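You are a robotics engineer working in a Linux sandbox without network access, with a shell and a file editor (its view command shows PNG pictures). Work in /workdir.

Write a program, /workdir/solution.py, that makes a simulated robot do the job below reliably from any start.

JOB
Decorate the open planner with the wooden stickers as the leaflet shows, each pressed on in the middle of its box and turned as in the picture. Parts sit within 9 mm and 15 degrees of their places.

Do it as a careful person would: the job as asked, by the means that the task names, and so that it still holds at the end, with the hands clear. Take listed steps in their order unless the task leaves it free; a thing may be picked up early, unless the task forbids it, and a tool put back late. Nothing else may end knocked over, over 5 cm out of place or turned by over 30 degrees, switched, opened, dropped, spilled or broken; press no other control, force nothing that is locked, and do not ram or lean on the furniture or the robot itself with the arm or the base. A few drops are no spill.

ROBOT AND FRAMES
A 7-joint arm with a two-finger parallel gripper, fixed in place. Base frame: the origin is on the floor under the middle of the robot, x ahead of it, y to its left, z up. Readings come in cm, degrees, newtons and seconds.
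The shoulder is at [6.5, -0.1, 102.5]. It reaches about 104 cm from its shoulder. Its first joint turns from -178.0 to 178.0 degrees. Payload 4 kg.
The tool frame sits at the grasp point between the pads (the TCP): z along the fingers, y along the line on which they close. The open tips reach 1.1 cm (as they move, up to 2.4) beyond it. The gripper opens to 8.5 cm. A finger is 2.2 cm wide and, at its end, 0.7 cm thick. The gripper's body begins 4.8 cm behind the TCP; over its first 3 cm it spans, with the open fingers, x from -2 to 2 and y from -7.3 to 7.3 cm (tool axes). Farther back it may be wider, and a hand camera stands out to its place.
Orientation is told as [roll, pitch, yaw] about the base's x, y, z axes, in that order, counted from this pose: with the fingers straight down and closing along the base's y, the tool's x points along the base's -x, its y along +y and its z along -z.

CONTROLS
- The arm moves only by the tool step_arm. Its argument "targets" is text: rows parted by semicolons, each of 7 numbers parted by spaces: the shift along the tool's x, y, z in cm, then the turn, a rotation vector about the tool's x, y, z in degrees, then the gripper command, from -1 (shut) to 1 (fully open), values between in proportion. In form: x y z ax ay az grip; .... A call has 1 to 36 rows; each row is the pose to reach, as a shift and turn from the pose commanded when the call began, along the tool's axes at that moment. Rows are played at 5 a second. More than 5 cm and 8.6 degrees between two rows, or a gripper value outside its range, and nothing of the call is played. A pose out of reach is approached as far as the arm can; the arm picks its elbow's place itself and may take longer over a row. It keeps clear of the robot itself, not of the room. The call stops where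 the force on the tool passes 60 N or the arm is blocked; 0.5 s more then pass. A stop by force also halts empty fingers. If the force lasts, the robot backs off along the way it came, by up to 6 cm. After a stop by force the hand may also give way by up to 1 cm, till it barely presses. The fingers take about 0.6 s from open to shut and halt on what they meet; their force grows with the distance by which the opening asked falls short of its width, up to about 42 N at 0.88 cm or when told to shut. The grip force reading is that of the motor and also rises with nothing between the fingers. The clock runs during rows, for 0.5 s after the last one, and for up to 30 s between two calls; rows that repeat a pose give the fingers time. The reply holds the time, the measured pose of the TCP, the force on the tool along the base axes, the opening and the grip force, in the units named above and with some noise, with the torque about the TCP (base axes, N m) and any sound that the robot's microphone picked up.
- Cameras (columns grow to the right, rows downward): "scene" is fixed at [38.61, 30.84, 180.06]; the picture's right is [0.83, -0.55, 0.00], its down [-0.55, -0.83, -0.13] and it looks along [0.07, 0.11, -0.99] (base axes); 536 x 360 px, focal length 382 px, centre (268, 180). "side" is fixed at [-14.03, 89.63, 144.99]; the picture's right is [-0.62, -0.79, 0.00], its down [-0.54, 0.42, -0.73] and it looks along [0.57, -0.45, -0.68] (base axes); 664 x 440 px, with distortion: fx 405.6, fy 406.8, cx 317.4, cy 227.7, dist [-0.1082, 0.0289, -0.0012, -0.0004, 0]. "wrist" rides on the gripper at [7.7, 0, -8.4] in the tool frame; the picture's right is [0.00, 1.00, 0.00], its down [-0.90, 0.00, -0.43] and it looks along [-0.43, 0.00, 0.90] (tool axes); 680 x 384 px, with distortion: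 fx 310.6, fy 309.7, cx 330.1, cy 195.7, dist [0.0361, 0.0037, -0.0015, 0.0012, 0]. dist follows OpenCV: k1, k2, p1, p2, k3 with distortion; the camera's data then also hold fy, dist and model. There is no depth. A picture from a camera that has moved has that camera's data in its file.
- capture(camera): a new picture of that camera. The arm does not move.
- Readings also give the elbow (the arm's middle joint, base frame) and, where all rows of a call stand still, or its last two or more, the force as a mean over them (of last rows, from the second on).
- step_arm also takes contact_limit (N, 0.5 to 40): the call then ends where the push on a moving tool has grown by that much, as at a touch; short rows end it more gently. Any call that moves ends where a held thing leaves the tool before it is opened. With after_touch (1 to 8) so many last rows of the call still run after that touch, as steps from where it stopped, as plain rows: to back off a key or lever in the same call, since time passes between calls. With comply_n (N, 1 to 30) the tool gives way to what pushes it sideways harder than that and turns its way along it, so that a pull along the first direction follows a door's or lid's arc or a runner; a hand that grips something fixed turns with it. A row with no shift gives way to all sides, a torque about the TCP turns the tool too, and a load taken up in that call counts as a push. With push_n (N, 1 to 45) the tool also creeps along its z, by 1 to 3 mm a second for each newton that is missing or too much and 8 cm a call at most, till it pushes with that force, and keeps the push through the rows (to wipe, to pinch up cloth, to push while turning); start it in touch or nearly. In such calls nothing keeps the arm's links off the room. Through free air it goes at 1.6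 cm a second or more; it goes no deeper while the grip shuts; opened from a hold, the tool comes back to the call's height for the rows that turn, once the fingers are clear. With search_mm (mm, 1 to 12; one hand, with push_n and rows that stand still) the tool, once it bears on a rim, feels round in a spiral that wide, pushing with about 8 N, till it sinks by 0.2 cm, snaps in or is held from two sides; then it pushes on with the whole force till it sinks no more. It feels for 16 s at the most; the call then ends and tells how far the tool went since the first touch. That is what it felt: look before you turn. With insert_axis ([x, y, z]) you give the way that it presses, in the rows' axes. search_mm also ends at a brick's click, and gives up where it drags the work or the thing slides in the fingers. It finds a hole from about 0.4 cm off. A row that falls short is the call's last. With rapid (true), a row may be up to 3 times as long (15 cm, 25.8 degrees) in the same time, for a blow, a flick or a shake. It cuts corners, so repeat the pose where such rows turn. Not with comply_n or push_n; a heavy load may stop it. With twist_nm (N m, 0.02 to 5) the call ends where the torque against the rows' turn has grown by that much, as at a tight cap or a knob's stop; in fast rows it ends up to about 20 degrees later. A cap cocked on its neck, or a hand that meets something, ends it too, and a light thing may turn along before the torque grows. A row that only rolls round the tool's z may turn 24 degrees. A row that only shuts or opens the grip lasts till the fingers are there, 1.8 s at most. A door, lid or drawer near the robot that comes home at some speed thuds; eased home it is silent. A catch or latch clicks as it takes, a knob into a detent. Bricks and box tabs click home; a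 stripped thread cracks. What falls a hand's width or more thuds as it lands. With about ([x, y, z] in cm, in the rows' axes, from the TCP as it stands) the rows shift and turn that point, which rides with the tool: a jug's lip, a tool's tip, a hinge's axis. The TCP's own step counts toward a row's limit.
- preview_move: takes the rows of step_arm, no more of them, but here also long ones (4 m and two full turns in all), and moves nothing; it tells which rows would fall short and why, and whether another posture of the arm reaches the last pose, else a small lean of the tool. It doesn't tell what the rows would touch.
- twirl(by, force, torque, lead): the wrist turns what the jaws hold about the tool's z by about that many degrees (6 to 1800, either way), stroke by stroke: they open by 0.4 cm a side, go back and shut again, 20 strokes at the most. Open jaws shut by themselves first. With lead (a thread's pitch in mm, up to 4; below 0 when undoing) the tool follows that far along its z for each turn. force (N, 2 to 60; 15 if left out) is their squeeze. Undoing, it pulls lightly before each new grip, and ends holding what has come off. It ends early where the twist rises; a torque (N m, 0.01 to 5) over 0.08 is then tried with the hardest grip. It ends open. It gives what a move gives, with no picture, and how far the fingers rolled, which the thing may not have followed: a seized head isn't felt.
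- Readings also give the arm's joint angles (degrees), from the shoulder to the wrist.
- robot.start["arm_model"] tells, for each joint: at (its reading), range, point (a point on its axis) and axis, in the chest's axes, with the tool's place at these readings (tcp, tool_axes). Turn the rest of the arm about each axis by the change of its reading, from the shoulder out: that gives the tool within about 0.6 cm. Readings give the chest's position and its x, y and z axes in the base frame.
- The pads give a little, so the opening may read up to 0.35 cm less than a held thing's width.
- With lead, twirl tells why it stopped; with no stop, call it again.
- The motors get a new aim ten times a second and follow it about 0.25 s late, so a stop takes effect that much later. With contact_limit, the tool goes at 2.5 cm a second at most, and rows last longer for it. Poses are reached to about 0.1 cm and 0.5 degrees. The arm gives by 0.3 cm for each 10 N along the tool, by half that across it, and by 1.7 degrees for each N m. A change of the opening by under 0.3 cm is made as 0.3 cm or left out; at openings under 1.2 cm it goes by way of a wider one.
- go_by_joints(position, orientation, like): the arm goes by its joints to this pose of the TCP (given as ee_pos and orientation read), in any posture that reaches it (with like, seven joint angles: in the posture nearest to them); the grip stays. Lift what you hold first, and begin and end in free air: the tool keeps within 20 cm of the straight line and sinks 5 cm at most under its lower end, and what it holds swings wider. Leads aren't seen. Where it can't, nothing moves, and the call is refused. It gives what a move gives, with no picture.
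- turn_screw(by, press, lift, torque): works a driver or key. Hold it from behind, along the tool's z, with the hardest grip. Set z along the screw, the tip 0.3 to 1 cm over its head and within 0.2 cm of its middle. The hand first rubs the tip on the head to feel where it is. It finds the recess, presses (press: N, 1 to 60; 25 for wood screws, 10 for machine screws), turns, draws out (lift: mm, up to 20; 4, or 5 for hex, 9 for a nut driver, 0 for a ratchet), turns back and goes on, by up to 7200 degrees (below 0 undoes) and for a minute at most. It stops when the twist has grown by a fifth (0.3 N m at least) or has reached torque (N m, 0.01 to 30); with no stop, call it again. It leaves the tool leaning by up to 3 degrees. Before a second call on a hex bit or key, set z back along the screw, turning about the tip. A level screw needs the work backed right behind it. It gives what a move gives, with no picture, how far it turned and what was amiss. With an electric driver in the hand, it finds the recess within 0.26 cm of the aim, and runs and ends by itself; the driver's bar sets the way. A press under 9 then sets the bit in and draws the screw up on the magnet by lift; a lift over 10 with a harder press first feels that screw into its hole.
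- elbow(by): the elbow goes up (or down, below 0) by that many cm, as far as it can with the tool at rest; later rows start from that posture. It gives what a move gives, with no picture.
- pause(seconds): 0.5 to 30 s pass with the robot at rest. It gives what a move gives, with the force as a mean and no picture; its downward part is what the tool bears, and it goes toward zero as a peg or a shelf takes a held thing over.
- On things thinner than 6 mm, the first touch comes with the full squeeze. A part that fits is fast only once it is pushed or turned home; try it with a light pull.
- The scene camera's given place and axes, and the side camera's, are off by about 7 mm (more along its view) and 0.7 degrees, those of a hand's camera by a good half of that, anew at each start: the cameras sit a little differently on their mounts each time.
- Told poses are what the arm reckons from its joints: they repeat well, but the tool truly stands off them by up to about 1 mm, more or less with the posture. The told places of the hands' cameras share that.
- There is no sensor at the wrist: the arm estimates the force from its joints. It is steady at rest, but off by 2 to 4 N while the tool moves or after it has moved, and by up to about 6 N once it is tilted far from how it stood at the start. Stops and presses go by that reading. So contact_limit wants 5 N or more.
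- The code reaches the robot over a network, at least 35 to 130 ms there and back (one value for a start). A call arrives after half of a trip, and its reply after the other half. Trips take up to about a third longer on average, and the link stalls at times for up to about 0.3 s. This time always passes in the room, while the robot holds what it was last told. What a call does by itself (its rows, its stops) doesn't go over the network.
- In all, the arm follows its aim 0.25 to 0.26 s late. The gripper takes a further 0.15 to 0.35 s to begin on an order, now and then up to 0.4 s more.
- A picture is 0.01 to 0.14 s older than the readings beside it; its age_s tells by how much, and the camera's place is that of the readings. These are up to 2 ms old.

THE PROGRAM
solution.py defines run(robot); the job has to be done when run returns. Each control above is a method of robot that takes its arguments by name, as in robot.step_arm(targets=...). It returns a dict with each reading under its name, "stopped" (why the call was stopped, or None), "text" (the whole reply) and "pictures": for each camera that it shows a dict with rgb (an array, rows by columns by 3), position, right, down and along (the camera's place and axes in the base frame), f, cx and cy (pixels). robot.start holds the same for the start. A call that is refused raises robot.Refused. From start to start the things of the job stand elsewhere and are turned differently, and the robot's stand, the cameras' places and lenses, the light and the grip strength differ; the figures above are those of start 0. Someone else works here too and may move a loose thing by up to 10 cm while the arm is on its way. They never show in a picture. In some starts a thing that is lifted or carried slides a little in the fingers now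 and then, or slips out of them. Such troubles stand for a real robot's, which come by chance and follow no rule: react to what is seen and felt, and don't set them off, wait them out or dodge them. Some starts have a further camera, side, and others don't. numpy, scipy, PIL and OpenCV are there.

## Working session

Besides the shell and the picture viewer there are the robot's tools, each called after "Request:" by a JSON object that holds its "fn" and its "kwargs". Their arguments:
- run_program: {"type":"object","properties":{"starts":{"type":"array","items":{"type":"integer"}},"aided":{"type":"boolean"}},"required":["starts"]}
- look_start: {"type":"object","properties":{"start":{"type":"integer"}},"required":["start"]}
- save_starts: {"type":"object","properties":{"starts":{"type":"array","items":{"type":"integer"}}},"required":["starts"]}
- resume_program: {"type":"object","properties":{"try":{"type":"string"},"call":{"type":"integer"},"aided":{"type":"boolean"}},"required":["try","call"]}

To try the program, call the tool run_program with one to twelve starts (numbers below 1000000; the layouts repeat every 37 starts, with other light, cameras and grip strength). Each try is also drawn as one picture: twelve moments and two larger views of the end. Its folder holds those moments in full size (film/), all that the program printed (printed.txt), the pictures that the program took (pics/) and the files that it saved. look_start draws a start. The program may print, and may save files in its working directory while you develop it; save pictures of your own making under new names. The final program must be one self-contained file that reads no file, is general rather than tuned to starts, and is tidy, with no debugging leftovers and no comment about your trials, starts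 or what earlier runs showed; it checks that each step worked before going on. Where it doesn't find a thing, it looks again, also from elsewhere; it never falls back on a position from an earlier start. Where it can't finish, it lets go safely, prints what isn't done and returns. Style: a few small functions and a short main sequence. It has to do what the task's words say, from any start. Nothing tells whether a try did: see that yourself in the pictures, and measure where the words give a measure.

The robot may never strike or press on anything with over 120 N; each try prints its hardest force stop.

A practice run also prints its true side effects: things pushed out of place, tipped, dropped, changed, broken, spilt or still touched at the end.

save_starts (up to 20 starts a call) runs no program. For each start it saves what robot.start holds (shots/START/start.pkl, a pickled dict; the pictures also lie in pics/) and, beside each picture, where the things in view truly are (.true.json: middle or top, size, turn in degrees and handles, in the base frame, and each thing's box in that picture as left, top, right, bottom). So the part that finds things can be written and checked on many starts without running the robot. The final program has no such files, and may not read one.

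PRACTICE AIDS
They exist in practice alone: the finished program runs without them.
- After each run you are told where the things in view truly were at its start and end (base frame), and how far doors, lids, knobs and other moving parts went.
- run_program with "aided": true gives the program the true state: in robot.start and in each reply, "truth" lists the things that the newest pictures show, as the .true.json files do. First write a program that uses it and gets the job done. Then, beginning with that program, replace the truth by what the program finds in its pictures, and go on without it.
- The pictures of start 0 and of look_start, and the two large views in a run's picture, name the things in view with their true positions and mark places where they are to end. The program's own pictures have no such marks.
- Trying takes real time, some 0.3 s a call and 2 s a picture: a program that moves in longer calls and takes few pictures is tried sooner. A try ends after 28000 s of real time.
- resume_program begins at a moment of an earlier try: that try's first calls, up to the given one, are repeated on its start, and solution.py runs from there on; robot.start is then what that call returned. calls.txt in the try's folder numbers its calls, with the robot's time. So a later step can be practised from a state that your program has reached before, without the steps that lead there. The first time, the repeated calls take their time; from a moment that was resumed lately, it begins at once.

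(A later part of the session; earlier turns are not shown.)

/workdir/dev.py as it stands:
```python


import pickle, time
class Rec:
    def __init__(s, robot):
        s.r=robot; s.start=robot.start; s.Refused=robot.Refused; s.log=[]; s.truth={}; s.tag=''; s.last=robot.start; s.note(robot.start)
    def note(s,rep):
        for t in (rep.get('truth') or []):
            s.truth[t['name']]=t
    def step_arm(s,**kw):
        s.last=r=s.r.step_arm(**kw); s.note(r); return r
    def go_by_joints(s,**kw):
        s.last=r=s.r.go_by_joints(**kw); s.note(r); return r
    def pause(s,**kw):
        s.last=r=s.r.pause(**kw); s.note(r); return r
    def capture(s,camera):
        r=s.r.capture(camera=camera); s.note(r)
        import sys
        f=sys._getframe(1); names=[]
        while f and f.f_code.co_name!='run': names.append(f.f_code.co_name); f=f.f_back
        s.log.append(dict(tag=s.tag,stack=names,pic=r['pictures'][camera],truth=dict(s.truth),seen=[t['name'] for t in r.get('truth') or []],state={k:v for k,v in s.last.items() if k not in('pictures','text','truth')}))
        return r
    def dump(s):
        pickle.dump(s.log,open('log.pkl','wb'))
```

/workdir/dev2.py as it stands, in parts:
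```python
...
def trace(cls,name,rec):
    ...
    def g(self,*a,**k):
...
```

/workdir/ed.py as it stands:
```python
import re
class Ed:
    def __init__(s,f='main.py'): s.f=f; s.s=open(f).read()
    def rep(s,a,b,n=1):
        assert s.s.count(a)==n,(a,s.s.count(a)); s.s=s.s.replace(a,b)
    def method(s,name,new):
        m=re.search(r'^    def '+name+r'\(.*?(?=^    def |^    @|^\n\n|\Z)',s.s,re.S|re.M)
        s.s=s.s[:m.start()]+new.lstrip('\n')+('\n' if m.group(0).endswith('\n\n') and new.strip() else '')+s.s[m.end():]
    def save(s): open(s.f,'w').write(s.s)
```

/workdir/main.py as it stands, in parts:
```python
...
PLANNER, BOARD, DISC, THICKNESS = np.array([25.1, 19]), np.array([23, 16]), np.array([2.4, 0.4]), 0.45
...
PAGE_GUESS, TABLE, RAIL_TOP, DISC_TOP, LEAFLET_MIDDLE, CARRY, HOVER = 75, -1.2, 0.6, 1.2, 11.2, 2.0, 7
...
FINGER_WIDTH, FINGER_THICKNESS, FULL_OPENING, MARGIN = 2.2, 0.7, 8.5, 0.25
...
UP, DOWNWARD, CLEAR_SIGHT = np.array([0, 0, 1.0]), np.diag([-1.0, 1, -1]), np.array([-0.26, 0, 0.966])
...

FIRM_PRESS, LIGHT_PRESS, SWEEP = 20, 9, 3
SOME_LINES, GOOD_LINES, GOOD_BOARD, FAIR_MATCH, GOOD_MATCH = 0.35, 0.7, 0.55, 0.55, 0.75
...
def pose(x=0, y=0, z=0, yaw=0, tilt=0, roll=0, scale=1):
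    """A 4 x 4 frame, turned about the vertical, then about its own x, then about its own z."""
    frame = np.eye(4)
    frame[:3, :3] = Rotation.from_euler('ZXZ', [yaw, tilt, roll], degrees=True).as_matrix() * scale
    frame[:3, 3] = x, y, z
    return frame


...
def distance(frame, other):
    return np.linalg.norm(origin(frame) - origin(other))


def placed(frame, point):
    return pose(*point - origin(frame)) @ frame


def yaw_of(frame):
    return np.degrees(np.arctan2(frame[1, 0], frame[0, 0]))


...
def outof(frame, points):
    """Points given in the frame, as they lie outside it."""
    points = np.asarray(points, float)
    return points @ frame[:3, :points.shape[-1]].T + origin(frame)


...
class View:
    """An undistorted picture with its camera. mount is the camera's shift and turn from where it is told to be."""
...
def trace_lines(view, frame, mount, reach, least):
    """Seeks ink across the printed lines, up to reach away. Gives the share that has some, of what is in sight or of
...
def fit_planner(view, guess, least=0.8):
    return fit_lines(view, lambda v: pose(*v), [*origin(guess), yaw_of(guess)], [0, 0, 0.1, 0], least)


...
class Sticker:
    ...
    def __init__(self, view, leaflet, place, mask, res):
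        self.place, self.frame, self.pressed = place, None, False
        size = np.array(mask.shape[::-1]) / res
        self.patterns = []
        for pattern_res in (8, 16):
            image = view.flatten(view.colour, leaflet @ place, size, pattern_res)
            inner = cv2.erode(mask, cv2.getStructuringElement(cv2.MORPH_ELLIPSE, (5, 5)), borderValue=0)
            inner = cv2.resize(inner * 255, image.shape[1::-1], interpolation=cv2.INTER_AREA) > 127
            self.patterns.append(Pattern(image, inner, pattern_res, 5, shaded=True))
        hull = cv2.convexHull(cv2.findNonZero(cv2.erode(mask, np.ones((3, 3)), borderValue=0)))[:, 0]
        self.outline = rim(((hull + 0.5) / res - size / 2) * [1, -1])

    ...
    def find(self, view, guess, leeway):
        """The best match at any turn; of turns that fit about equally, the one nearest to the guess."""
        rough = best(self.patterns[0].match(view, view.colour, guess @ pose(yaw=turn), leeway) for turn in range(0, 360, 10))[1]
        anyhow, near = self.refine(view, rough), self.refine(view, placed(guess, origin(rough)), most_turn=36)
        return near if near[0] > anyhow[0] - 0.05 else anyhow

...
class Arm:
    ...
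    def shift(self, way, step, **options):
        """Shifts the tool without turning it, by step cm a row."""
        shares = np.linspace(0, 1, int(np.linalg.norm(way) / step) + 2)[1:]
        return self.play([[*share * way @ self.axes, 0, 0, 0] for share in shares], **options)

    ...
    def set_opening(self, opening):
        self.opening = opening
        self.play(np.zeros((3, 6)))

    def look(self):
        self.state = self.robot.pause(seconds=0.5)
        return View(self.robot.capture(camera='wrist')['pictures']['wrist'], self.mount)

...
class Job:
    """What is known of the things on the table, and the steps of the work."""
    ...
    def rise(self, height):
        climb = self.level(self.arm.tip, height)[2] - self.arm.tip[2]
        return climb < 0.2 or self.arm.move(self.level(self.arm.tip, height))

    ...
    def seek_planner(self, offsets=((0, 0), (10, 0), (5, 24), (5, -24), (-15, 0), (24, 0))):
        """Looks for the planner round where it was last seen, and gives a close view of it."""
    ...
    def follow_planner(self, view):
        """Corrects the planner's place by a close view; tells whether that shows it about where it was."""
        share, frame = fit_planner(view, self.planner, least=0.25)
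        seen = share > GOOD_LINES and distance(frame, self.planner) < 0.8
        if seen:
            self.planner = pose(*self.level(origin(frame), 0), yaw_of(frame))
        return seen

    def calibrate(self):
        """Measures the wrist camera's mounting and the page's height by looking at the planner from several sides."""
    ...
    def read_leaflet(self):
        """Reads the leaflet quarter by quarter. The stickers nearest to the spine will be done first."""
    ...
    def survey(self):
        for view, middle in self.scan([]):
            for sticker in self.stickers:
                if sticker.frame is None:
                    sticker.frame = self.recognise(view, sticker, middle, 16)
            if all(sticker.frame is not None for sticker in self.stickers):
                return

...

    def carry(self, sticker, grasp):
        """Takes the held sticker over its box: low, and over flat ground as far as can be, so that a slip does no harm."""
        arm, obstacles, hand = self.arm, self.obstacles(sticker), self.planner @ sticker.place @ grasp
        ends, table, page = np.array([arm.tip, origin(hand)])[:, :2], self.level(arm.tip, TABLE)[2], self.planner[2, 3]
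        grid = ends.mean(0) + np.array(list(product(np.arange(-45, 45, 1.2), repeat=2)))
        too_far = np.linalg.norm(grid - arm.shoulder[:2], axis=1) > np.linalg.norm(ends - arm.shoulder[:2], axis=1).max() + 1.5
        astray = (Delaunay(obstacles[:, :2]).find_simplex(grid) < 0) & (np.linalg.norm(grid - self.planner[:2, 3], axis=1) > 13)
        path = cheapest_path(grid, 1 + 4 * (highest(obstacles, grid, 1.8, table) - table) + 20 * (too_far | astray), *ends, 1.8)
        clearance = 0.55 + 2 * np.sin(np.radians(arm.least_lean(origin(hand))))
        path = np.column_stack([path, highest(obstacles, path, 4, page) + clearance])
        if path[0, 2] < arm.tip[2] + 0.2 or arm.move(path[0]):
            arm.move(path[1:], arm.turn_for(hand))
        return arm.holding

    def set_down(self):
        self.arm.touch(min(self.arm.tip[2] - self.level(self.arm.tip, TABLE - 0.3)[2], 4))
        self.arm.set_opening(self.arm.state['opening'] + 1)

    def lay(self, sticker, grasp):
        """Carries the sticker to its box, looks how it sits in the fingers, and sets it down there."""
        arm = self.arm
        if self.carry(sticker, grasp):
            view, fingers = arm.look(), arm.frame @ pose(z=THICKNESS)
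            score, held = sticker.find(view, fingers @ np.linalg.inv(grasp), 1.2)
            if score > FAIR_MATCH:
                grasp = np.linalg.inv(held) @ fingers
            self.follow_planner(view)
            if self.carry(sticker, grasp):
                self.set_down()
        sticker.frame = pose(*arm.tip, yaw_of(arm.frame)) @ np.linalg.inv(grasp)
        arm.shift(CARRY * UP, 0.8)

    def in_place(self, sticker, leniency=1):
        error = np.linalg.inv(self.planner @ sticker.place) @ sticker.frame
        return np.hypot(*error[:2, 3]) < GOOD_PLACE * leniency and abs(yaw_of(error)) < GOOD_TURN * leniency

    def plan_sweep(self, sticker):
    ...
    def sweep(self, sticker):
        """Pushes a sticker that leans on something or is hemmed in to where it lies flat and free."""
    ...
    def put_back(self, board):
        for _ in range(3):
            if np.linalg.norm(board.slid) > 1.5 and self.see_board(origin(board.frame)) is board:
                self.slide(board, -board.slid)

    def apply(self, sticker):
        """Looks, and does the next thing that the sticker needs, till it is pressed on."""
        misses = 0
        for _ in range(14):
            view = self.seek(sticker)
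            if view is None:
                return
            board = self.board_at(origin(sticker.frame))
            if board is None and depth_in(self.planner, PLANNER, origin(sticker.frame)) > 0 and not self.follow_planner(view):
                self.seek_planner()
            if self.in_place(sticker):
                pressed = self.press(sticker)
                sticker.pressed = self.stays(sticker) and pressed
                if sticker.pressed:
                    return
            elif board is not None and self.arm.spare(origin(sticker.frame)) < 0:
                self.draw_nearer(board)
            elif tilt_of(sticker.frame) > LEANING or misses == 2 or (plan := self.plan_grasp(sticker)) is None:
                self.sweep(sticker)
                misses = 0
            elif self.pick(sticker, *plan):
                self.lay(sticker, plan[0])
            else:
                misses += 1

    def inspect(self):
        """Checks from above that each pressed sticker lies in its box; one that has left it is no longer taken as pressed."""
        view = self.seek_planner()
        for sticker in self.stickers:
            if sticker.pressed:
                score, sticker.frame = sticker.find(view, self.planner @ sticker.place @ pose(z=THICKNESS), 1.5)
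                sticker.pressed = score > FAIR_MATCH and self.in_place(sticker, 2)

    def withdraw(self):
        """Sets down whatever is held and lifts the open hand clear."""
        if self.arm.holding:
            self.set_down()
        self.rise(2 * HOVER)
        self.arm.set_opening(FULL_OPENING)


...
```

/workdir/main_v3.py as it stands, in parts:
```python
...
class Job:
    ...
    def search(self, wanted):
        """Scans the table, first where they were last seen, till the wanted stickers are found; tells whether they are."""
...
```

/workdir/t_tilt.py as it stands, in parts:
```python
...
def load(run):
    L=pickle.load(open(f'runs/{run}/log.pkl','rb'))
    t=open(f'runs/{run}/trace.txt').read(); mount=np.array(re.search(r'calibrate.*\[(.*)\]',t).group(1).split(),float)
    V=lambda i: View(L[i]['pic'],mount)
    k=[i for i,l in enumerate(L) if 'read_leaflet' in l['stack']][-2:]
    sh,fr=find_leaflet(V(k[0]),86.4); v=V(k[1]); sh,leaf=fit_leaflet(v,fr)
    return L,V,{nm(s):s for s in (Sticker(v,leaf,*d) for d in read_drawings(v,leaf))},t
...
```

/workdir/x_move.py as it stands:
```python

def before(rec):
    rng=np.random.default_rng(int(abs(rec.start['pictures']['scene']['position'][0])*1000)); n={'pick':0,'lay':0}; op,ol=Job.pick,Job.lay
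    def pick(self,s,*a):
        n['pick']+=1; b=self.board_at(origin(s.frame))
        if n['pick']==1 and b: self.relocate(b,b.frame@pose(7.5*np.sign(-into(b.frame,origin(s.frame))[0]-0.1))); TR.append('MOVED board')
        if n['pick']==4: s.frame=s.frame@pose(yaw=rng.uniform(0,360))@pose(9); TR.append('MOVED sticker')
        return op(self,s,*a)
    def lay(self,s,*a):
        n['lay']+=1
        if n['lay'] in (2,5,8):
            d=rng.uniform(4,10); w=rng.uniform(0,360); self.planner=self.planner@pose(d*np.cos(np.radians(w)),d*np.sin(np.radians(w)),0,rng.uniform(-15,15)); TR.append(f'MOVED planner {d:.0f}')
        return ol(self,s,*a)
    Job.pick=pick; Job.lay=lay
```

```bash
cd /workdir && cat > t_fol.py <<'E'
from t_tilt import *
rng=np.random.default_rng(0); good=[]; bad=[]
for run in sys.argv[1:]:
    L=pickle.load(open(f'runs/{run}/log.pkl','rb'))
    t=open(f'runs/{run}/trace.txt').read(); mount=np.array(re.search(r'calibrate.*\[(.*)\]',t).group(1).split(),float)
    for i in re.findall(r'#(\d+) follow_planner',t):
        l=L[int(i)-1]; v=View(l['pic'],mount); P=l['truth']['open planner']; F=pose(*P['centre'],P['yaw'])
        s,f=fit_planner(v,F,0.25); good.append((round(s,2),round(trace_lines(v,f,None,0.2,0.01)[0],2),round(distance(f,F),2),l['stack'][1],run[-4:],i))
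        for _ in range(4):
            G=F@pose(yaw=rng.uniform(0,360)); G=placed(F@pose(yaw=rng.uniform(-15,15)),outof(G,[rng.uniform(2,10),0])); s,f=fit_planner(v,G,0.25)
            if distance(f,G)<0.8: bad.append(round(s,2))
print(len(good),[tuple(map(str,g)) for g in sorted(good)[:8]],max(g[2] for g in good)); print(len(bad),np.sort(bad)[-10:])
E
python t_fol.py 035_start1005 035_start1006 035_start1007 035_start1008 035_start1010 032_start5 032_start1 032_start16 033_start17
```

```text
222 [('0.66', '0.9', '0.09', 'lay', 'rt17', '216'), ('0.75', '0.89', '0.15', 'lay', 'art1', '76'), ('0.77', '0.93', '0.12', 'lay', 'art5', '74'), ('0.88', '0.88', '0.08', 'locate', 'rt17', '218'), ('0.91', '0.91', '0.16', 'locate', 'art5', '76'), ('0.93', '0.93', '0.14', 'locate', 'art1', '78'), ('0.93', '0.94', '0.09', 'locate', 'rt17', '215'), ('0.93', '0.95', '0.09', 'lay', '1005', '83')] 0.3
712 [0.6  0.61 0.61 0.62 0.62 0.63 0.65 0.69 0.78 0.8 ]
```

```bash
cd /workdir && python - <<'E'
from ed import Ed
e=Ed()
e.rep('''    def carry(self, sticker, grasp):
        """Takes the held sticker over its box: low, and over flat ground as far as can be, so that a slip does no harm."""
        arm, obstacles, hand = self.arm, self.obstacles(sticker), self.planner @ sticker.place @ grasp
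''','''    def carry(self, sticker, hand):
        """Takes the held sticker to above this frame of the hand: low, and over flat ground as far as can be, so that a
        slip does no harm. Tells whether it is still held."""
        arm, obstacles = self.arm, self.obstacles(sticker)
''')
e.method('lay','''
    def lay(self, sticker, grasp):
        """Carries the sticker to its box, looks how it sits in the fingers, and sets it down there. If the planner isn't
        seen there, the sticker goes back to where it lay while the planner is sought."""
        arm, astray = self.arm, False
        if self.carry(sticker, self.planner @ sticker.place @ grasp):
            view, fingers = arm.look(), arm.frame @ pose(z=THICKNESS)
            score, held = sticker.find(view, fingers @ np.linalg.inv(grasp), 1.2)
            if score > FAIR_MATCH:
                grasp = np.linalg.inv(held) @ fingers
            astray = not self.follow_planner(view) and not sticker.taken_back
            if self.carry(sticker, (sticker.frame if astray else self.planner @ sticker.place) @ grasp):
                self.set_down()
        sticker.frame, sticker.taken_back = pose(*arm.tip, yaw_of(arm.frame)) @ np.linalg.inv(grasp), astray
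        arm.shift(CARRY * UP, 0.8)
        if astray:
            self.seek_planner()
''')
e.rep("self.place, self.frame, self.pressed = place, None, False","self.place, self.frame, self.pressed, self.taken_back, self.sweeps = place, None, False, False, 0")
e.rep("""                self.sweep(sticker)
                misses = 0
""","""                if sticker.sweeps == MOST_SWEEPS:
                    return
                self.sweep(sticker)
                sticker.sweeps, misses = sticker.sweeps + 1, 0
""")
e.rep("FIRM_PRESS, LIGHT_PRESS, SWEEP = 20, 9, 3","FIRM_PRESS, LIGHT_PRESS, SWEEP, MOST_SWEEPS = 20, 9, 3, 6")
e.rep("astray = (Delaunay","off_area = (Delaunay"); e.rep("(too_far | astray)","(too_far | off_area)")
e.save()
E
cat main.py dev.py dev2.py x_move.py > solution.py
```

```text
(no output)
```

Request:
{"fn": "run_program", "kwargs": {"starts": [1003,1011], "aided": true}}

```text
start 1003: the program ran to its end; ended at 1461 s after 717 calls; force stops 0; side effects: none; picture: runs/039_start1003/film.png
truly, at the start (base frame, cm): open planner middle [33.7, 44.2, 75.2], turned 135.0 degrees; wooden robin sticker middle [-3.3, 67.6, 76.0], turned -54.0 degrees; wooden mint flower sticker middle [0.3, 60.9, 76.0], turned -70.0 degrees; wooden fir tree sticker middle [4.2, 54.4, 76.0], turned -57.0 degrees; wooden orange flower sticker middle [4.2, 71.5, 76.0], turned -66.0 degrees; wooden holly sticker middle [7.5, 64.7, 76.0], turned -51.0 degrees; wooden llama sticker middle [11.5, 58.4, 76.0], turned -64.0 degrees; wooden leaf sticker middle [39.3, 22.3, 76.0], turned -42.0 degrees; wooden wrap presents sticker middle [44.2, 16.7, 76.0], turned -58.0 degrees; wooden lilac flower sticker middle [49.2, 11.0, 76.0], turned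 -45.0 degrees; wooden star sticker middle [45.7, 27.9, 76.0], turned -54.0 degrees; wooden amber flower sticker middle [50.5, 22.2, 76.0], turned -39.0 degrees; short sticker board middle [47.4, 19.5, 74.9], turned -49.0 degrees
truly, at the end (base frame, cm): open planner middle [30.4, 44.0, 75.2], turned 131.0 degrees; wooden robin sticker middle [26.7, 45.9, 75.4], turned 130.0 degrees; wooden mint flower sticker middle [33.4, 41.2, 75.4], turned 130.0 degrees; wooden fir tree sticker middle [32.7, 51.1, 75.4], turned 130.0 degrees; wooden orange flower sticker middle [37.2, 44.5, 75.4], turned 131.0 degrees; wooden holly sticker middle [23.9, 43.6, 75.4], turned 130.0 degrees; wooden llama sticker middle [40.4, 40.8, 75.4], turned 130.0 degrees; wooden leaf sticker middle [29.6, 55.0, 75.4], turned 132.0 degrees; wooden wrap presents sticker middle [26.7, 52.5, 75.4], turned 128.0 degrees; wooden lilac flower sticker middle [36.7, 37.6, 75.4], turned 131.0 degrees; wooden star sticker middle [20.4, 47.2, 75.4], turned 132.0 degrees; wooden amber flower sticker middle [29.7, 38.2, 75.4], turned 130.0 degrees; sticker leaflet middle [48.8, 67.9, 87.3], turned -51.0 degrees; short sticker board middle [47.6, 19.6, 74.9], turned -49.0 degrees; long sticker board middle [4.0, 63.3, 74.9], turned -61.0 degrees
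ambe 0.0/-1 lila 0.1/0 mint 0.1/-1 llam 0.2/-1 oran 0.2/0 holl 0.0/-1 star 0.1/1 robi 0.1/-1 wrap 0.2/-3 fir  0.2/-1 leaf 0.2/1  {'pick': [0.07, 0.07, 0.87], 'lay': [0.6, 0.74, 0.77], 'stays': [0.08, 0.92, 0.93], 'inspect': [0.92, 0.93, 0.94]}
1461.0 2 slips {'pick': 18, 'press': 12, 'sweep': 0, 'see_b': 4, 'seek_': 5, 'slide': 0, 'play': 2, 'move': 2} 0 0

start 1011: the program ran to its end; ended at 1422 s after 716 calls; force stops 0; side effects: none; picture: runs/039_start1011/film.png
truly, at the start (base frame, cm): open planner middle [39.4, 42.5, 75.2], turned 142.0 degrees; wooden robin sticker middle [9.8, 68.9, 76.0], turned -47.0 degrees; wooden mint flower sticker middle [14.2, 62.7, 76.0], turned -63.0 degrees; wooden fir tree sticker middle [18.8, 56.7, 76.0], turned -50.0 degrees; wooden orange flower sticker middle [16.7, 73.7, 76.0], turned -59.0 degrees; wooden holly sticker middle [20.8, 67.3, 76.0], turned -44.0 degrees; wooden llama sticker middle [25.5, 61.5, 76.0], turned -57.0 degrees; wooden leaf sticker middle [52.6, 23.8, 76.0], turned -36.0 degrees; wooden wrap presents sticker middle [58.1, 18.7, 76.0], turned -52.0 degrees; wooden lilac flower sticker middle [63.6, 13.5, 76.0], turned -39.0 degrees; wooden star sticker middle [58.4, 30.0, 76.0], turned -48.0 degrees; wooden amber flower sticker middle [63.8, 24.8, 76.0], turned -33.0 degrees; short sticker board middle [60.9, 21.8, 74.9], turned -43.0 degrees
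truly, at the end (base frame, cm): open planner middle [35.9, 47.0, 75.2], turned 134.0 degrees; wooden robin sticker middle [32.1, 48.7, 75.4], turned 134.0 degrees; wooden mint flower sticker middle [39.0, 44.4, 75.4], turned 133.0 degrees; wooden fir tree sticker middle [37.7, 54.2, 75.4], turned 133.0 degrees; wooden orange flower sticker middle [42.7, 47.9, 75.4], turned 132.0 degrees; wooden holly sticker middle [29.4, 46.2, 75.4], turned 135.0 degrees; wooden llama sticker middle [46.1, 44.4, 75.4], turned 133.0 degrees; wooden leaf sticker middle [34.4, 57.9, 75.4], turned 133.0 degrees; wooden wrap presents sticker middle [31.5, 55.2, 75.4], turned 135.0 degrees; wooden lilac flower sticker middle [42.4, 40.8, 75.4], turned 134.0 degrees; wooden star sticker middle [25.8, 49.6, 75.4], turned 133.0 degrees; wooden amber flower sticker middle [35.5, 41.2, 75.4], turned 134.0 degrees; long sticker board middle [17.4, 65.8, 74.9], turned -54.0 degrees; sticker leaflet middle [60.4, 71.2, 87.3], turned -48.0 degrees; short sticker board middle [61.1, 21.8, 74.9], turned -43.0 degrees
ambe 0.0/0 lila 0.2/0 mint 0.1/-1 llam 0.1/-1 oran 0.1/-2 holl 0.0/1 star 0.1/-1 robi 0.1/0 wrap 0.0/1 fir  0.0/-1 leaf 0.1/-1  {'pick': [0.07, 0.08, 0.89], 'lay': [0.4, 0.72, 0.8], 'stays': [0.31, 0.94, 0.94], 'inspect': [0.93, 0.94, 0.95]}
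1422.2 0 slips {'pick': 16, 'press': 12, 'sweep': 0, 'see_b': 6, 'seek_': 5, 'slide': 2, 'play': 0, 'move': 0} 0 0
```

```bash
cd /workdir && python - <<'E'
from ed import Ed
e=Ed()
e.rep('''    job.withdraw()
    for sticker in job.stickers:
        if not sticker.pressed:
            print(f'Not done: {sticker} is not pressed on in its place.')
''','''    job.withdraw()
    job.report()
''')
e.rep('''        self.rise(2 * HOVER)
        self.arm.set_opening(FULL_OPENING)
''','''        self.rise(2 * HOVER)
        self.arm.set_opening(FULL_OPENING)

    def report(self):
        for sticker in self.stickers:
            if not sticker.pressed:
                print(f'Not done: {sticker} is not pressed on in its place.')
        if any(board.displaced for board in self.boards):
            print('Not done: a sticker board is not back in its place.')
''')
e.rep('''    @property
    def rails(self):''','''    @property
    def displaced(self):
        return np.linalg.norm(self.slid) > 1.5

    @property
    def rails(self):''')
e.rep("if np.linalg.norm(board.slid) > 1.5 and self.see_board","if board.displaced and self.see_board")
e.rep('''                return self.stickers.sort(key=lambda sticker: abs(sticker.place[0, 3]))
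''','''                self.stickers.sort(key=lambda sticker: abs(sticker.place[0, 3]))
                return
''')
e.rep('''def run(robot):
    job = Job(robot)
    try:
        job.calibrate()
        job.read_leaflet()
        job.survey()
        for _ in range(3):
            for sticker in job.stickers:
                if not sticker.pressed:
                    job.apply(sticker)
            for board in job.boards:
                job.put_back(board)
            job.inspect()
            if all(sticker.pressed for sticker in job.stickers):
                break
''','''def run(robot):
    job = Job(robot)
    try:
        job.calibrate()
        job.read_leaflet()
        job.survey()
        for _ in range(3):
            for sticker in job.stickers:
                if not sticker.pressed:
                    job.apply(sticker)
            for board in job.boards:
                job.put_back(board)
            job.inspect()
            if all(sticker.pressed for sticker in job.stickers):
                break
''')
e.rep('''FIRM_PRESS, LIGHT_PRESS, SWEEP, MOST_SWEEPS = 20, 9, 3, 6
SOME_LINES''','''# The two presses, and the length and number of pushes that may free a sticker.
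FIRM_PRESS, LIGHT_PRESS, SWEEP, MOST_SWEEPS = 20, 9, 3, 6

# Scores at which a thing counts as seen; the errors at which a sticker counts as in its place and as lying flat.
SOME_LINES''')
e.save()
E
python - <<'E'
import ast,re
s=open('/workdir/main.py').read(); t=ast.parse(s)
names=[n.id for n in ast.walk(t) if isinstance(n,ast.Name) and isinstance(n.ctx,ast.Load)]+[n.attr for n in ast.walk(t) if isinstance(n,ast.Attribute) and isinstance(n.ctx,ast.Load)]
defs=[n.name for n in ast.walk(t) if isinstance(n,(ast.FunctionDef,ast.ClassDef))]+[n.id for n in ast.walk(t) if isinstance(n,ast.Name) and isinstance(n.ctx,ast.Store)]+[a.asname or a.name for n in ast.walk(t) if isinstance(n,(ast.Import,ast.ImportFrom)) for a in n.names]+[n.attr for n in ast.walk(t) if isinstance(n,ast.Attribute) and isinstance(n.ctx,ast.Store)]
print('unused',sorted(set(d for d in defs if d not in names)))
print('long',[(i+1,len(l)) for i,l in enumerate(s.split('\n')) if len(l)>130], len(s.split('\n')))
E
cp main.py solution.py; cp main.py main_v6.py
cat > check.py <<'E'
import sys,glob,re,numpy as np
print(glob.glob(sys.argv[1]+'/*'))
E
```

```text
unused ['_', '__init__', '__str__', 'run']
long [(208, 132), (368, 132), (427, 134), (599, 136), (629, 132), (654, 131), (686, 143), (712, 136), (739, 137)] 958
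```

Request:
{"fn": "run_program", "kwargs": {"starts": [2010,2011,2012,2013]}}

```text
start 2010: the program ran to its end; ended at 1249 s after 603 calls; force stops 0; side effects: none; picture: runs/040_start2010/film.png
truly, at the start (base frame, cm): open planner middle [39.4, 42.5, 75.2], turned 142.0 degrees; wooden robin sticker middle [9.8, 68.9, 76.0], turned -47.0 degrees; wooden mint flower sticker middle [14.2, 62.7, 76.0], turned -63.0 degrees; wooden fir tree sticker middle [18.8, 56.7, 76.0], turned -50.0 degrees; wooden orange flower sticker middle [16.7, 73.7, 76.0], turned -59.0 degrees; wooden holly sticker middle [20.8, 67.3, 76.0], turned -44.0 degrees; wooden llama sticker middle [25.5, 61.5, 76.0], turned -57.0 degrees; wooden leaf sticker middle [52.6, 23.8, 76.0], turned -36.0 degrees; wooden wrap presents sticker middle [58.1, 18.7, 76.0], turned -52.0 degrees; wooden lilac flower sticker middle [63.6, 13.5, 76.0], turned -39.0 degrees; wooden star sticker middle [58.4, 30.0, 76.0], turned -48.0 degrees; wooden amber flower sticker middle [63.8, 24.8, 76.0], turned -33.0 degrees; long sticker board middle [17.6, 65.0, 74.9], turned -54.0 degrees
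truly, at the end (base frame, cm): open planner middle [39.4, 42.6, 75.2], turned 142.0 degrees; wooden robin sticker middle [35.5, 43.7, 75.4], turned 142.0 degrees; wooden mint flower sticker middle [43.0, 40.4, 75.4], turned 142.0 degrees; wooden fir tree sticker middle [40.1, 49.9, 75.4], turned 142.0 degrees; wooden orange flower sticker middle [46.1, 44.5, 75.4], turned 143.0 degrees; wooden holly sticker middle [33.1, 40.9, 75.4], turned 141.0 degrees; wooden llama sticker middle [49.9, 41.5, 75.4], turned 141.0 degrees; wooden leaf sticker middle [36.3, 53.1, 75.4], turned 142.0 degrees; wooden wrap presents sticker middle [33.9, 50.0, 75.4], turned 142.0 degrees; wooden lilac flower sticker middle [46.7, 37.5, 75.4], turned 144.0 degrees; wooden star sticker middle [29.0, 43.6, 75.4], turned 142.0 degrees; wooden amber flower sticker middle [39.8, 36.7, 75.4], turned 142.0 degrees; short sticker board middle [61.1, 21.7, 74.9], turned -43.0 degrees; long sticker board middle [17.7, 65.4, 74.9], turned -54.0 degrees; sticker leaflet middle [60.4, 71.2, 87.3], turned -48.0 degrees

start 2011: the program ran to its end; ended at 1061 s after 510 calls; force stops 0; side effects: none; picture: runs/040_start2011/film.png
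truly, at the start (base frame, cm): open planner middle [46.9, 42.6, 75.2], turned 70.0 degrees; wooden robin sticker middle [13.5, 63.5, 76.0], turned -37.0 degrees; wooden mint flower sticker middle [18.9, 58.2, 76.0], turned -53.0 degrees; wooden fir tree sticker middle [24.6, 53.1, 76.0], turned -40.0 degrees; wooden orange flower sticker middle [19.4, 69.5, 76.0], turned -49.0 degrees; wooden holly sticker middle [24.6, 64.0, 76.0], turned -34.0 degrees; wooden llama sticker middle [30.3, 59.1, 76.0], turned -47.0 degrees; wooden leaf sticker middle [57.6, 18.8, 76.0], turned -39.0 degrees; wooden wrap presents sticker middle [62.7, 13.4, 76.0], turned -55.0 degrees; wooden lilac flower sticker middle [68.0, 8.0, 76.0], turned -42.0 degrees; wooden star sticker middle [63.7, 24.7, 76.0], turned -51.0 degrees; wooden amber flower sticker middle [68.8, 19.3, 76.0], turned -36.0 degrees; long sticker board middle [21.9, 61.2, 74.9], turned -44.0 degrees
truly, at the end (base frame, cm): open planner middle [46.9, 42.6, 75.2], turned 70.0 degrees; wooden robin sticker middle [46.9, 46.6, 75.4], turned 67.0 degrees; wooden mint flower sticker middle [46.1, 38.7, 75.4], turned 69.0 degrees; wooden fir tree sticker middle [54.3, 44.1, 75.4], turned 70.0 degrees; wooden orange flower sticker middle [50.8, 37.0, 75.4], turned 70.0 degrees; wooden holly sticker middle [43.4, 48.1, 75.4], turned 69.0 degrees; wooden llama sticker middle [49.1, 32.4, 75.4], turned 68.0 degrees; wooden leaf sticker middle [56.2, 48.8, 75.4], turned 68.0 degrees; wooden wrap presents sticker middle [52.5, 50.1, 75.4], turned 67.0 degrees; wooden lilac flower sticker middle [44.4, 34.1, 75.4], turned 70.0 degrees; wooden star sticker middle [44.9, 53.0, 75.4], turned 69.0 degrees; wooden amber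 flower sticker middle [41.5, 40.5, 75.4], turned 69.0 degrees; sticker leaflet middle [63.6, 64.8, 87.3], turned -44.0 degrees; long sticker board middle [21.8, 61.4, 74.9], turned -44.0 degrees; short sticker board middle [66.0, 16.3, 74.9], turned -46.0 degrees

start 2012: the program ran to its end; ended at 1237 s after 612 calls; force stops 0; side effects: none; picture: runs/040_start2012/film.png
truly, at the start (base frame, cm): open planner middle [37.7, 44.2, 75.2], turned -161.0 degrees; wooden robin sticker middle [10.0, 67.7, 76.0], turned -42.0 degrees; wooden mint flower sticker middle [14.9, 61.9, 76.0], turned -58.0 degrees; wooden fir tree sticker middle [20.0, 56.4, 76.0], turned -45.0 degrees; wooden orange flower sticker middle [16.5, 73.1, 76.0], turned -54.0 degrees; wooden holly sticker middle [21.2, 67.2, 76.0], turned -39.0 degrees; wooden llama sticker middle [26.3, 61.7, 76.0], turned -52.0 degrees; wooden leaf sticker middle [53.3, 22.8, 76.0], turned -38.0 degrees; wooden wrap presents sticker middle [58.5, 17.5, 76.0], turned -54.0 degrees; wooden lilac flower sticker middle [63.9, 12.2, 76.0], turned -41.0 degrees; wooden star sticker middle [59.3, 28.8, 76.0], turned -50.0 degrees; wooden amber flower sticker middle [64.5, 23.5, 76.0], turned -35.0 degrees; short sticker board middle [61.5, 20.5, 74.9], turned -45.0 degrees
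truly, at the end (base frame, cm): open planner middle [37.8, 44.2, 75.2], turned -161.0 degrees; wooden robin sticker middle [34.8, 41.5, 75.4], turned -160.0 degrees; wooden mint flower sticker middle [41.5, 46.0, 75.4], turned -159.0 degrees; wooden fir tree sticker middle [32.0, 48.8, 75.4], turned -161.0 degrees; wooden orange flower sticker middle [39.7, 50.7, 75.4], turned -162.0 degrees; wooden holly sticker middle [35.8, 38.0, 75.4], turned -161.0 degrees; wooden llama sticker middle [44.5, 52.4, 75.4], turned -160.0 degrees; wooden leaf sticker middle [27.1, 47.4, 75.4], turned -162.0 degrees; wooden wrap presents sticker middle [28.5, 43.7, 75.4], turned -160.0 degrees; wooden lilac flower sticker middle [46.0, 47.5, 75.4], turned -162.0 degrees; wooden star sticker middle [31.2, 36.1, 75.4], turned -161.0 degrees; wooden amber flower sticker middle [42.8, 41.3, 75.4], turned -161.0 degrees; sticker leaflet middle [63.4, 62.4, 87.3], turned -33.0 degrees; long sticker board middle [18.1, 64.9, 74.9], turned -50.0 degrees; short sticker board middle [61.6, 20.4, 74.9], turned -45.0 degrees

start 2013: the program ran to its end; ended at 1072 s after 544 calls; force stops 0; side effects: none; picture: runs/040_start2013/film.png
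truly, at the start (base frame, cm): open planner middle [40.1, 47.0, 75.2], turned -50.0 degrees; wooden robin sticker middle [4.7, 70.6, 76.0], turned -32.0 degrees; wooden mint flower sticker middle [10.6, 65.8, 76.0], turned -48.0 degrees; wooden fir tree sticker middle [16.7, 61.3, 76.0], turned -35.0 degrees; wooden orange flower sticker middle [10.2, 77.1, 76.0], turned -44.0 degrees; wooden holly sticker middle [15.8, 72.1, 76.0], turned -29.0 degrees; wooden llama sticker middle [21.9, 67.7, 76.0], turned -42.0 degrees; wooden leaf sticker middle [47.7, 27.5, 76.0], turned -39.0 degrees; wooden wrap presents sticker middle [52.9, 22.2, 76.0], turned -55.0 degrees; wooden lilac flower sticker middle [58.1, 16.7, 76.0], turned -42.0 degrees; wooden star sticker middle [53.8, 33.5, 76.0], turned -51.0 degrees; wooden amber flower sticker middle [58.9, 28.0, 76.0], turned -36.0 degrees; short sticker board middle [55.9, 25.1, 74.9], turned -46.0 degrees
truly, at the end (base frame, cm): open planner middle [40.1, 47.1, 75.2], turned -50.0 degrees; wooden robin sticker middle [43.6, 45.2, 75.4], turned -49.0 degrees; wooden mint flower sticker middle [37.0, 49.8, 75.4], turned -50.0 degrees; wooden fir tree sticker middle [37.8, 39.9, 75.4], turned -51.0 degrees; wooden orange flower sticker middle [33.2, 46.4, 75.4], turned -50.0 degrees; wooden holly sticker middle [46.6, 47.4, 75.4], turned -51.0 degrees; wooden llama sticker middle [30.0, 50.2, 75.4], turned -50.0 degrees; wooden leaf sticker middle [40.9, 35.9, 75.4], turned -50.0 degrees; wooden wrap presents sticker middle [43.9, 38.6, 75.4], turned -52.0 degrees; wooden lilac flower sticker middle [33.9, 53.5, 75.4], turned -50.0 degrees; wooden star sticker middle [50.1, 43.9, 75.4], turned -49.0 degrees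; wooden amber flower sticker middle [40.9, 52.9, 75.4], turned -50.0 degrees; short sticker board middle [56.1, 24.8, 74.9], turned -46.0 degrees; sticker leaflet middle [57.5, 74.2, 87.3], turned -44.0 degrees; long sticker board middle [13.7, 69.3, 74.9], turned -40.0 degrees
```

```bash
cd /workdir; ls runs/040_start2010 runs/040_start2010/film | head -40; head -c 600 runs/040_start2010/calls.txt; echo; cat runs/040_start2010/printed.txt | head; grep -c "left the tool" runs/040_*/calls.txt; ls runs/040_start2010/pics | tail -4
```

```text
runs/040_start2010:
calls.txt
film
film.png
pics
printed.txt
solution.py

runs/040_start2010/film:
00_0s.png
01_48s.png
02_74s.png
03_166s.png
04_240s.png
05_300s.png
06_414s.png
07_524s.png
08_729s.png
09_1007s.png
10_1120s.png
11_1249s.png
1 1.2 s step_arm
2 6.6 s go_by_joints
3 7.7 s pause
4 7.8 s capture
5 10.4 s go_by_joints
6 11.6 s pause
7 11.7 s capture
8 18.9 s go_by_joints
9 20.0 s pause
10 20.1 s capture
11 32.0 s go_by_joints
12 33.1 s pause
13 33.2 s capture
14 39.6 s go_by_joints
15 40.7 s pause
16 40.8 s capture
17 42.8 s go_by_joints
18 43.9 s pause
19 44.0 s capture
20 48.4 s go_by_joints
21 49.5 s pause
22 49.6 s capture
23 55.8 s go_by_joints
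24 56.9 s pause
25 57.1 s capture
26 62.4 s go_by_joints
27 63.5 s pause
28 63.6 s capture
29 65.3 s go_by_joints
30 66.5 s pause
31 66.6 s capture
32 68.8 s go_by_joints
3
runs/040_start2010/calls.txt:0
runs/040_start2011/calls.txt:0
runs/040_start2012/calls.txt:0
runs/040_start2013/calls.txt:0
650_wrist.json
650_wrist.png
654_wrist.json
654_wrist.png
```

View /workdir/runs/040_start2012/film.png

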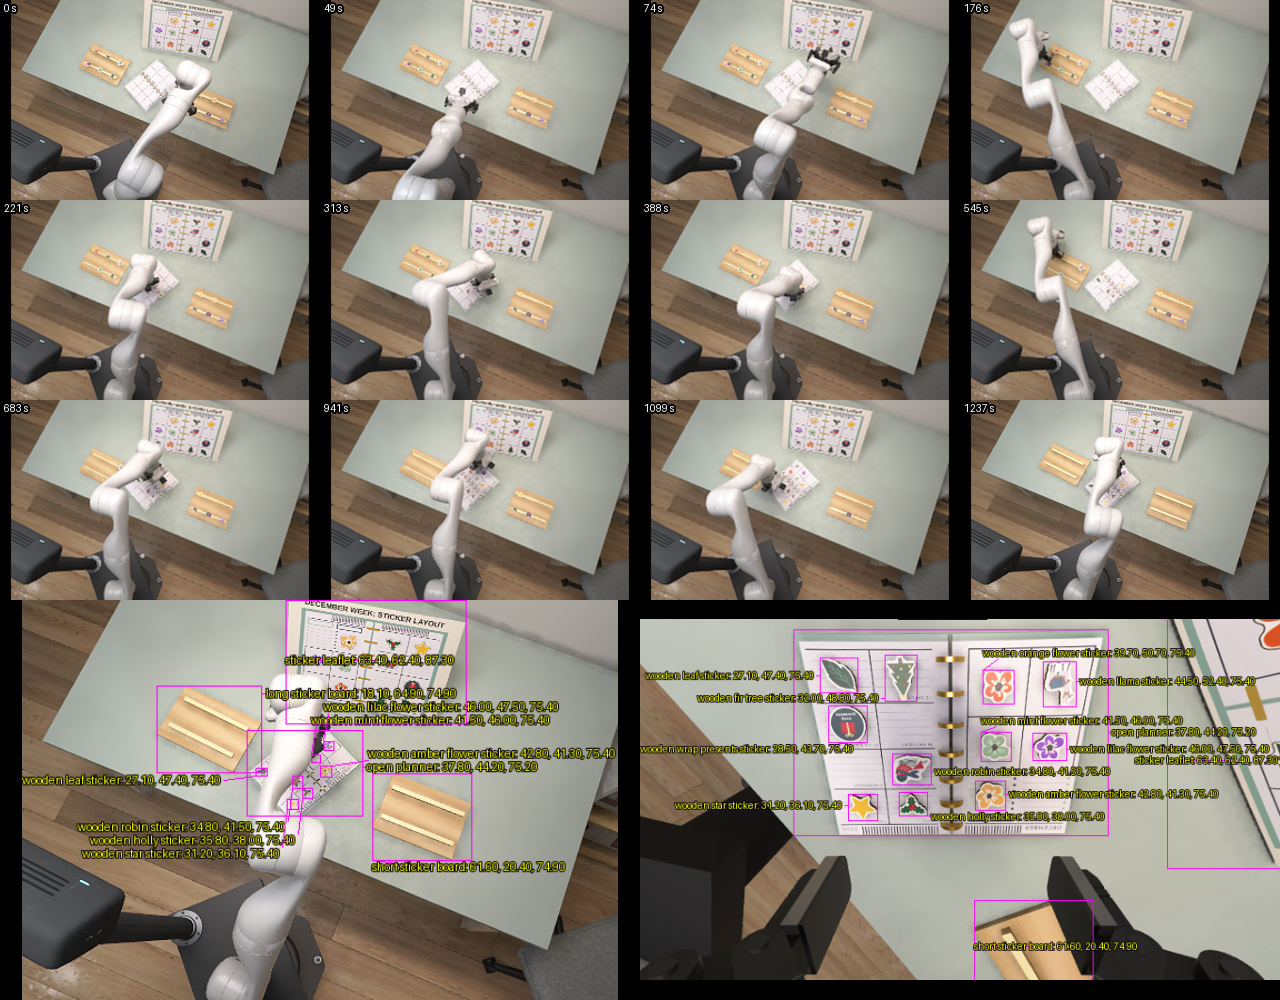

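```bash
cd /workdir && cmp main.py solution.py && cmp main_v6.py solution.py && echo same && cat > measure.py <<'EOF'
import numpy as np, sys
TG=dict(amber=(-3.88,4.35), lilac=(-8.9,-0.5), mint=(-4.0,-0.53), llama=(-8.95,-5.6), orange=(-4.0,-5.6), holly=(3.93,5.2), star=(8.95,5.55), robin=(3.8,1.53), wrap=(8.93,-2.55), fir=(3.95,-6.28), leaf=(8.97,-6.55))
ORDER="robin mint fir orange holly llama leaf wrap lilac star amber".split()
for line in open('ends.txt'):
    line=line.strip()
    if not line: continue
    name,rest=line.split(':')
    parts=[[float(v) for v in p.replace('P','').split(',')] for p in rest.split(';')]
    P=parts[0]; a=np.radians(P[2]); R=np.array([[np.cos(a),-np.sin(a)],[np.sin(a),np.cos(a)]])
    d=[];t=[]
    for n,p in zip(ORDER,parts[1:]):
        l=R.T@(np.array(p[:2])-P[:2]); d.append(np.linalg.norm(l-TG[n])); t.append(abs((p[2]-P[2]+180)%360-180))
    print(name,'n',len(d),'max off %.1f mm (%s)'%(10*max(d),ORDER[int(np.argmax(d))]),'mean %.1f'%(10*np.mean(d)),'max turn %.0f'%max(t))
EOF
cat > ends.txt <<'EOF'
2010: P 39.4,42.6,142; 35.5,43.7,142; 43.0,40.4,142; 40.1,49.9,142; 46.1,44.5,143; 33.1,40.9,141; 49.9,41.5,141; 36.3,53.1,142; 33.9,50.0,142; 46.7,37.5,144; 29.0,43.6,142; 39.8,36.7,142
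2011: P 46.9,42.6,70; 46.9,46.6,67; 46.1,38.7,69; 54.3,44.1,70; 50.8,37.0,70; 43.4,48.1,69; 49.1,32.4,68; 56.2,48.8,68; 52.5,50.1,67; 44.4,34.1,70; 44.9,53.0,69; 41.5,40.5,69
2012: P 37.8,44.2,-161; 34.8,41.5,-160; 41.5,46.0,-159; 32.0,48.8,-161; 39.7,50.7,-162; 35.8,38.0,-161; 44.5,52.4,-160; 27.1,47.4,-162; 28.5,43.7,-160; 46.0,47.5,-162; 31.2,36.1,-161; 42.8,41.3,-161
2013: P 40.1,47.1,-50; 43.6,45.2,-49; 37.0,49.8,-50; 37.8,39.9,-51; 33.2,46.4,-50; 46.6,47.4,-51; 30.0,50.2,-50; 40.9,35.9,-50; 43.9,38.6,-52; 33.9,53.5,-50; 50.1,43.9,-49; 40.9,52.9,-50
EOF
python measure.py; ls runs | tail -8
```

```text
same
2010 n 11 max off 2.0 mm (mint) mean 1.0 max turn 2
2011 n 11 max off 1.8 mm (star) mean 1.1 max turn 3
2012 n 11 max off 1.1 mm (orange) mean 0.8 max turn 2
2013 n 11 max off 1.7 mm (orange) mean 1.1 max turn 2
038_start1003
038_start35
039_start1003
039_start1011
040_start2010
040_start2011
040_start2012
040_start2013
```

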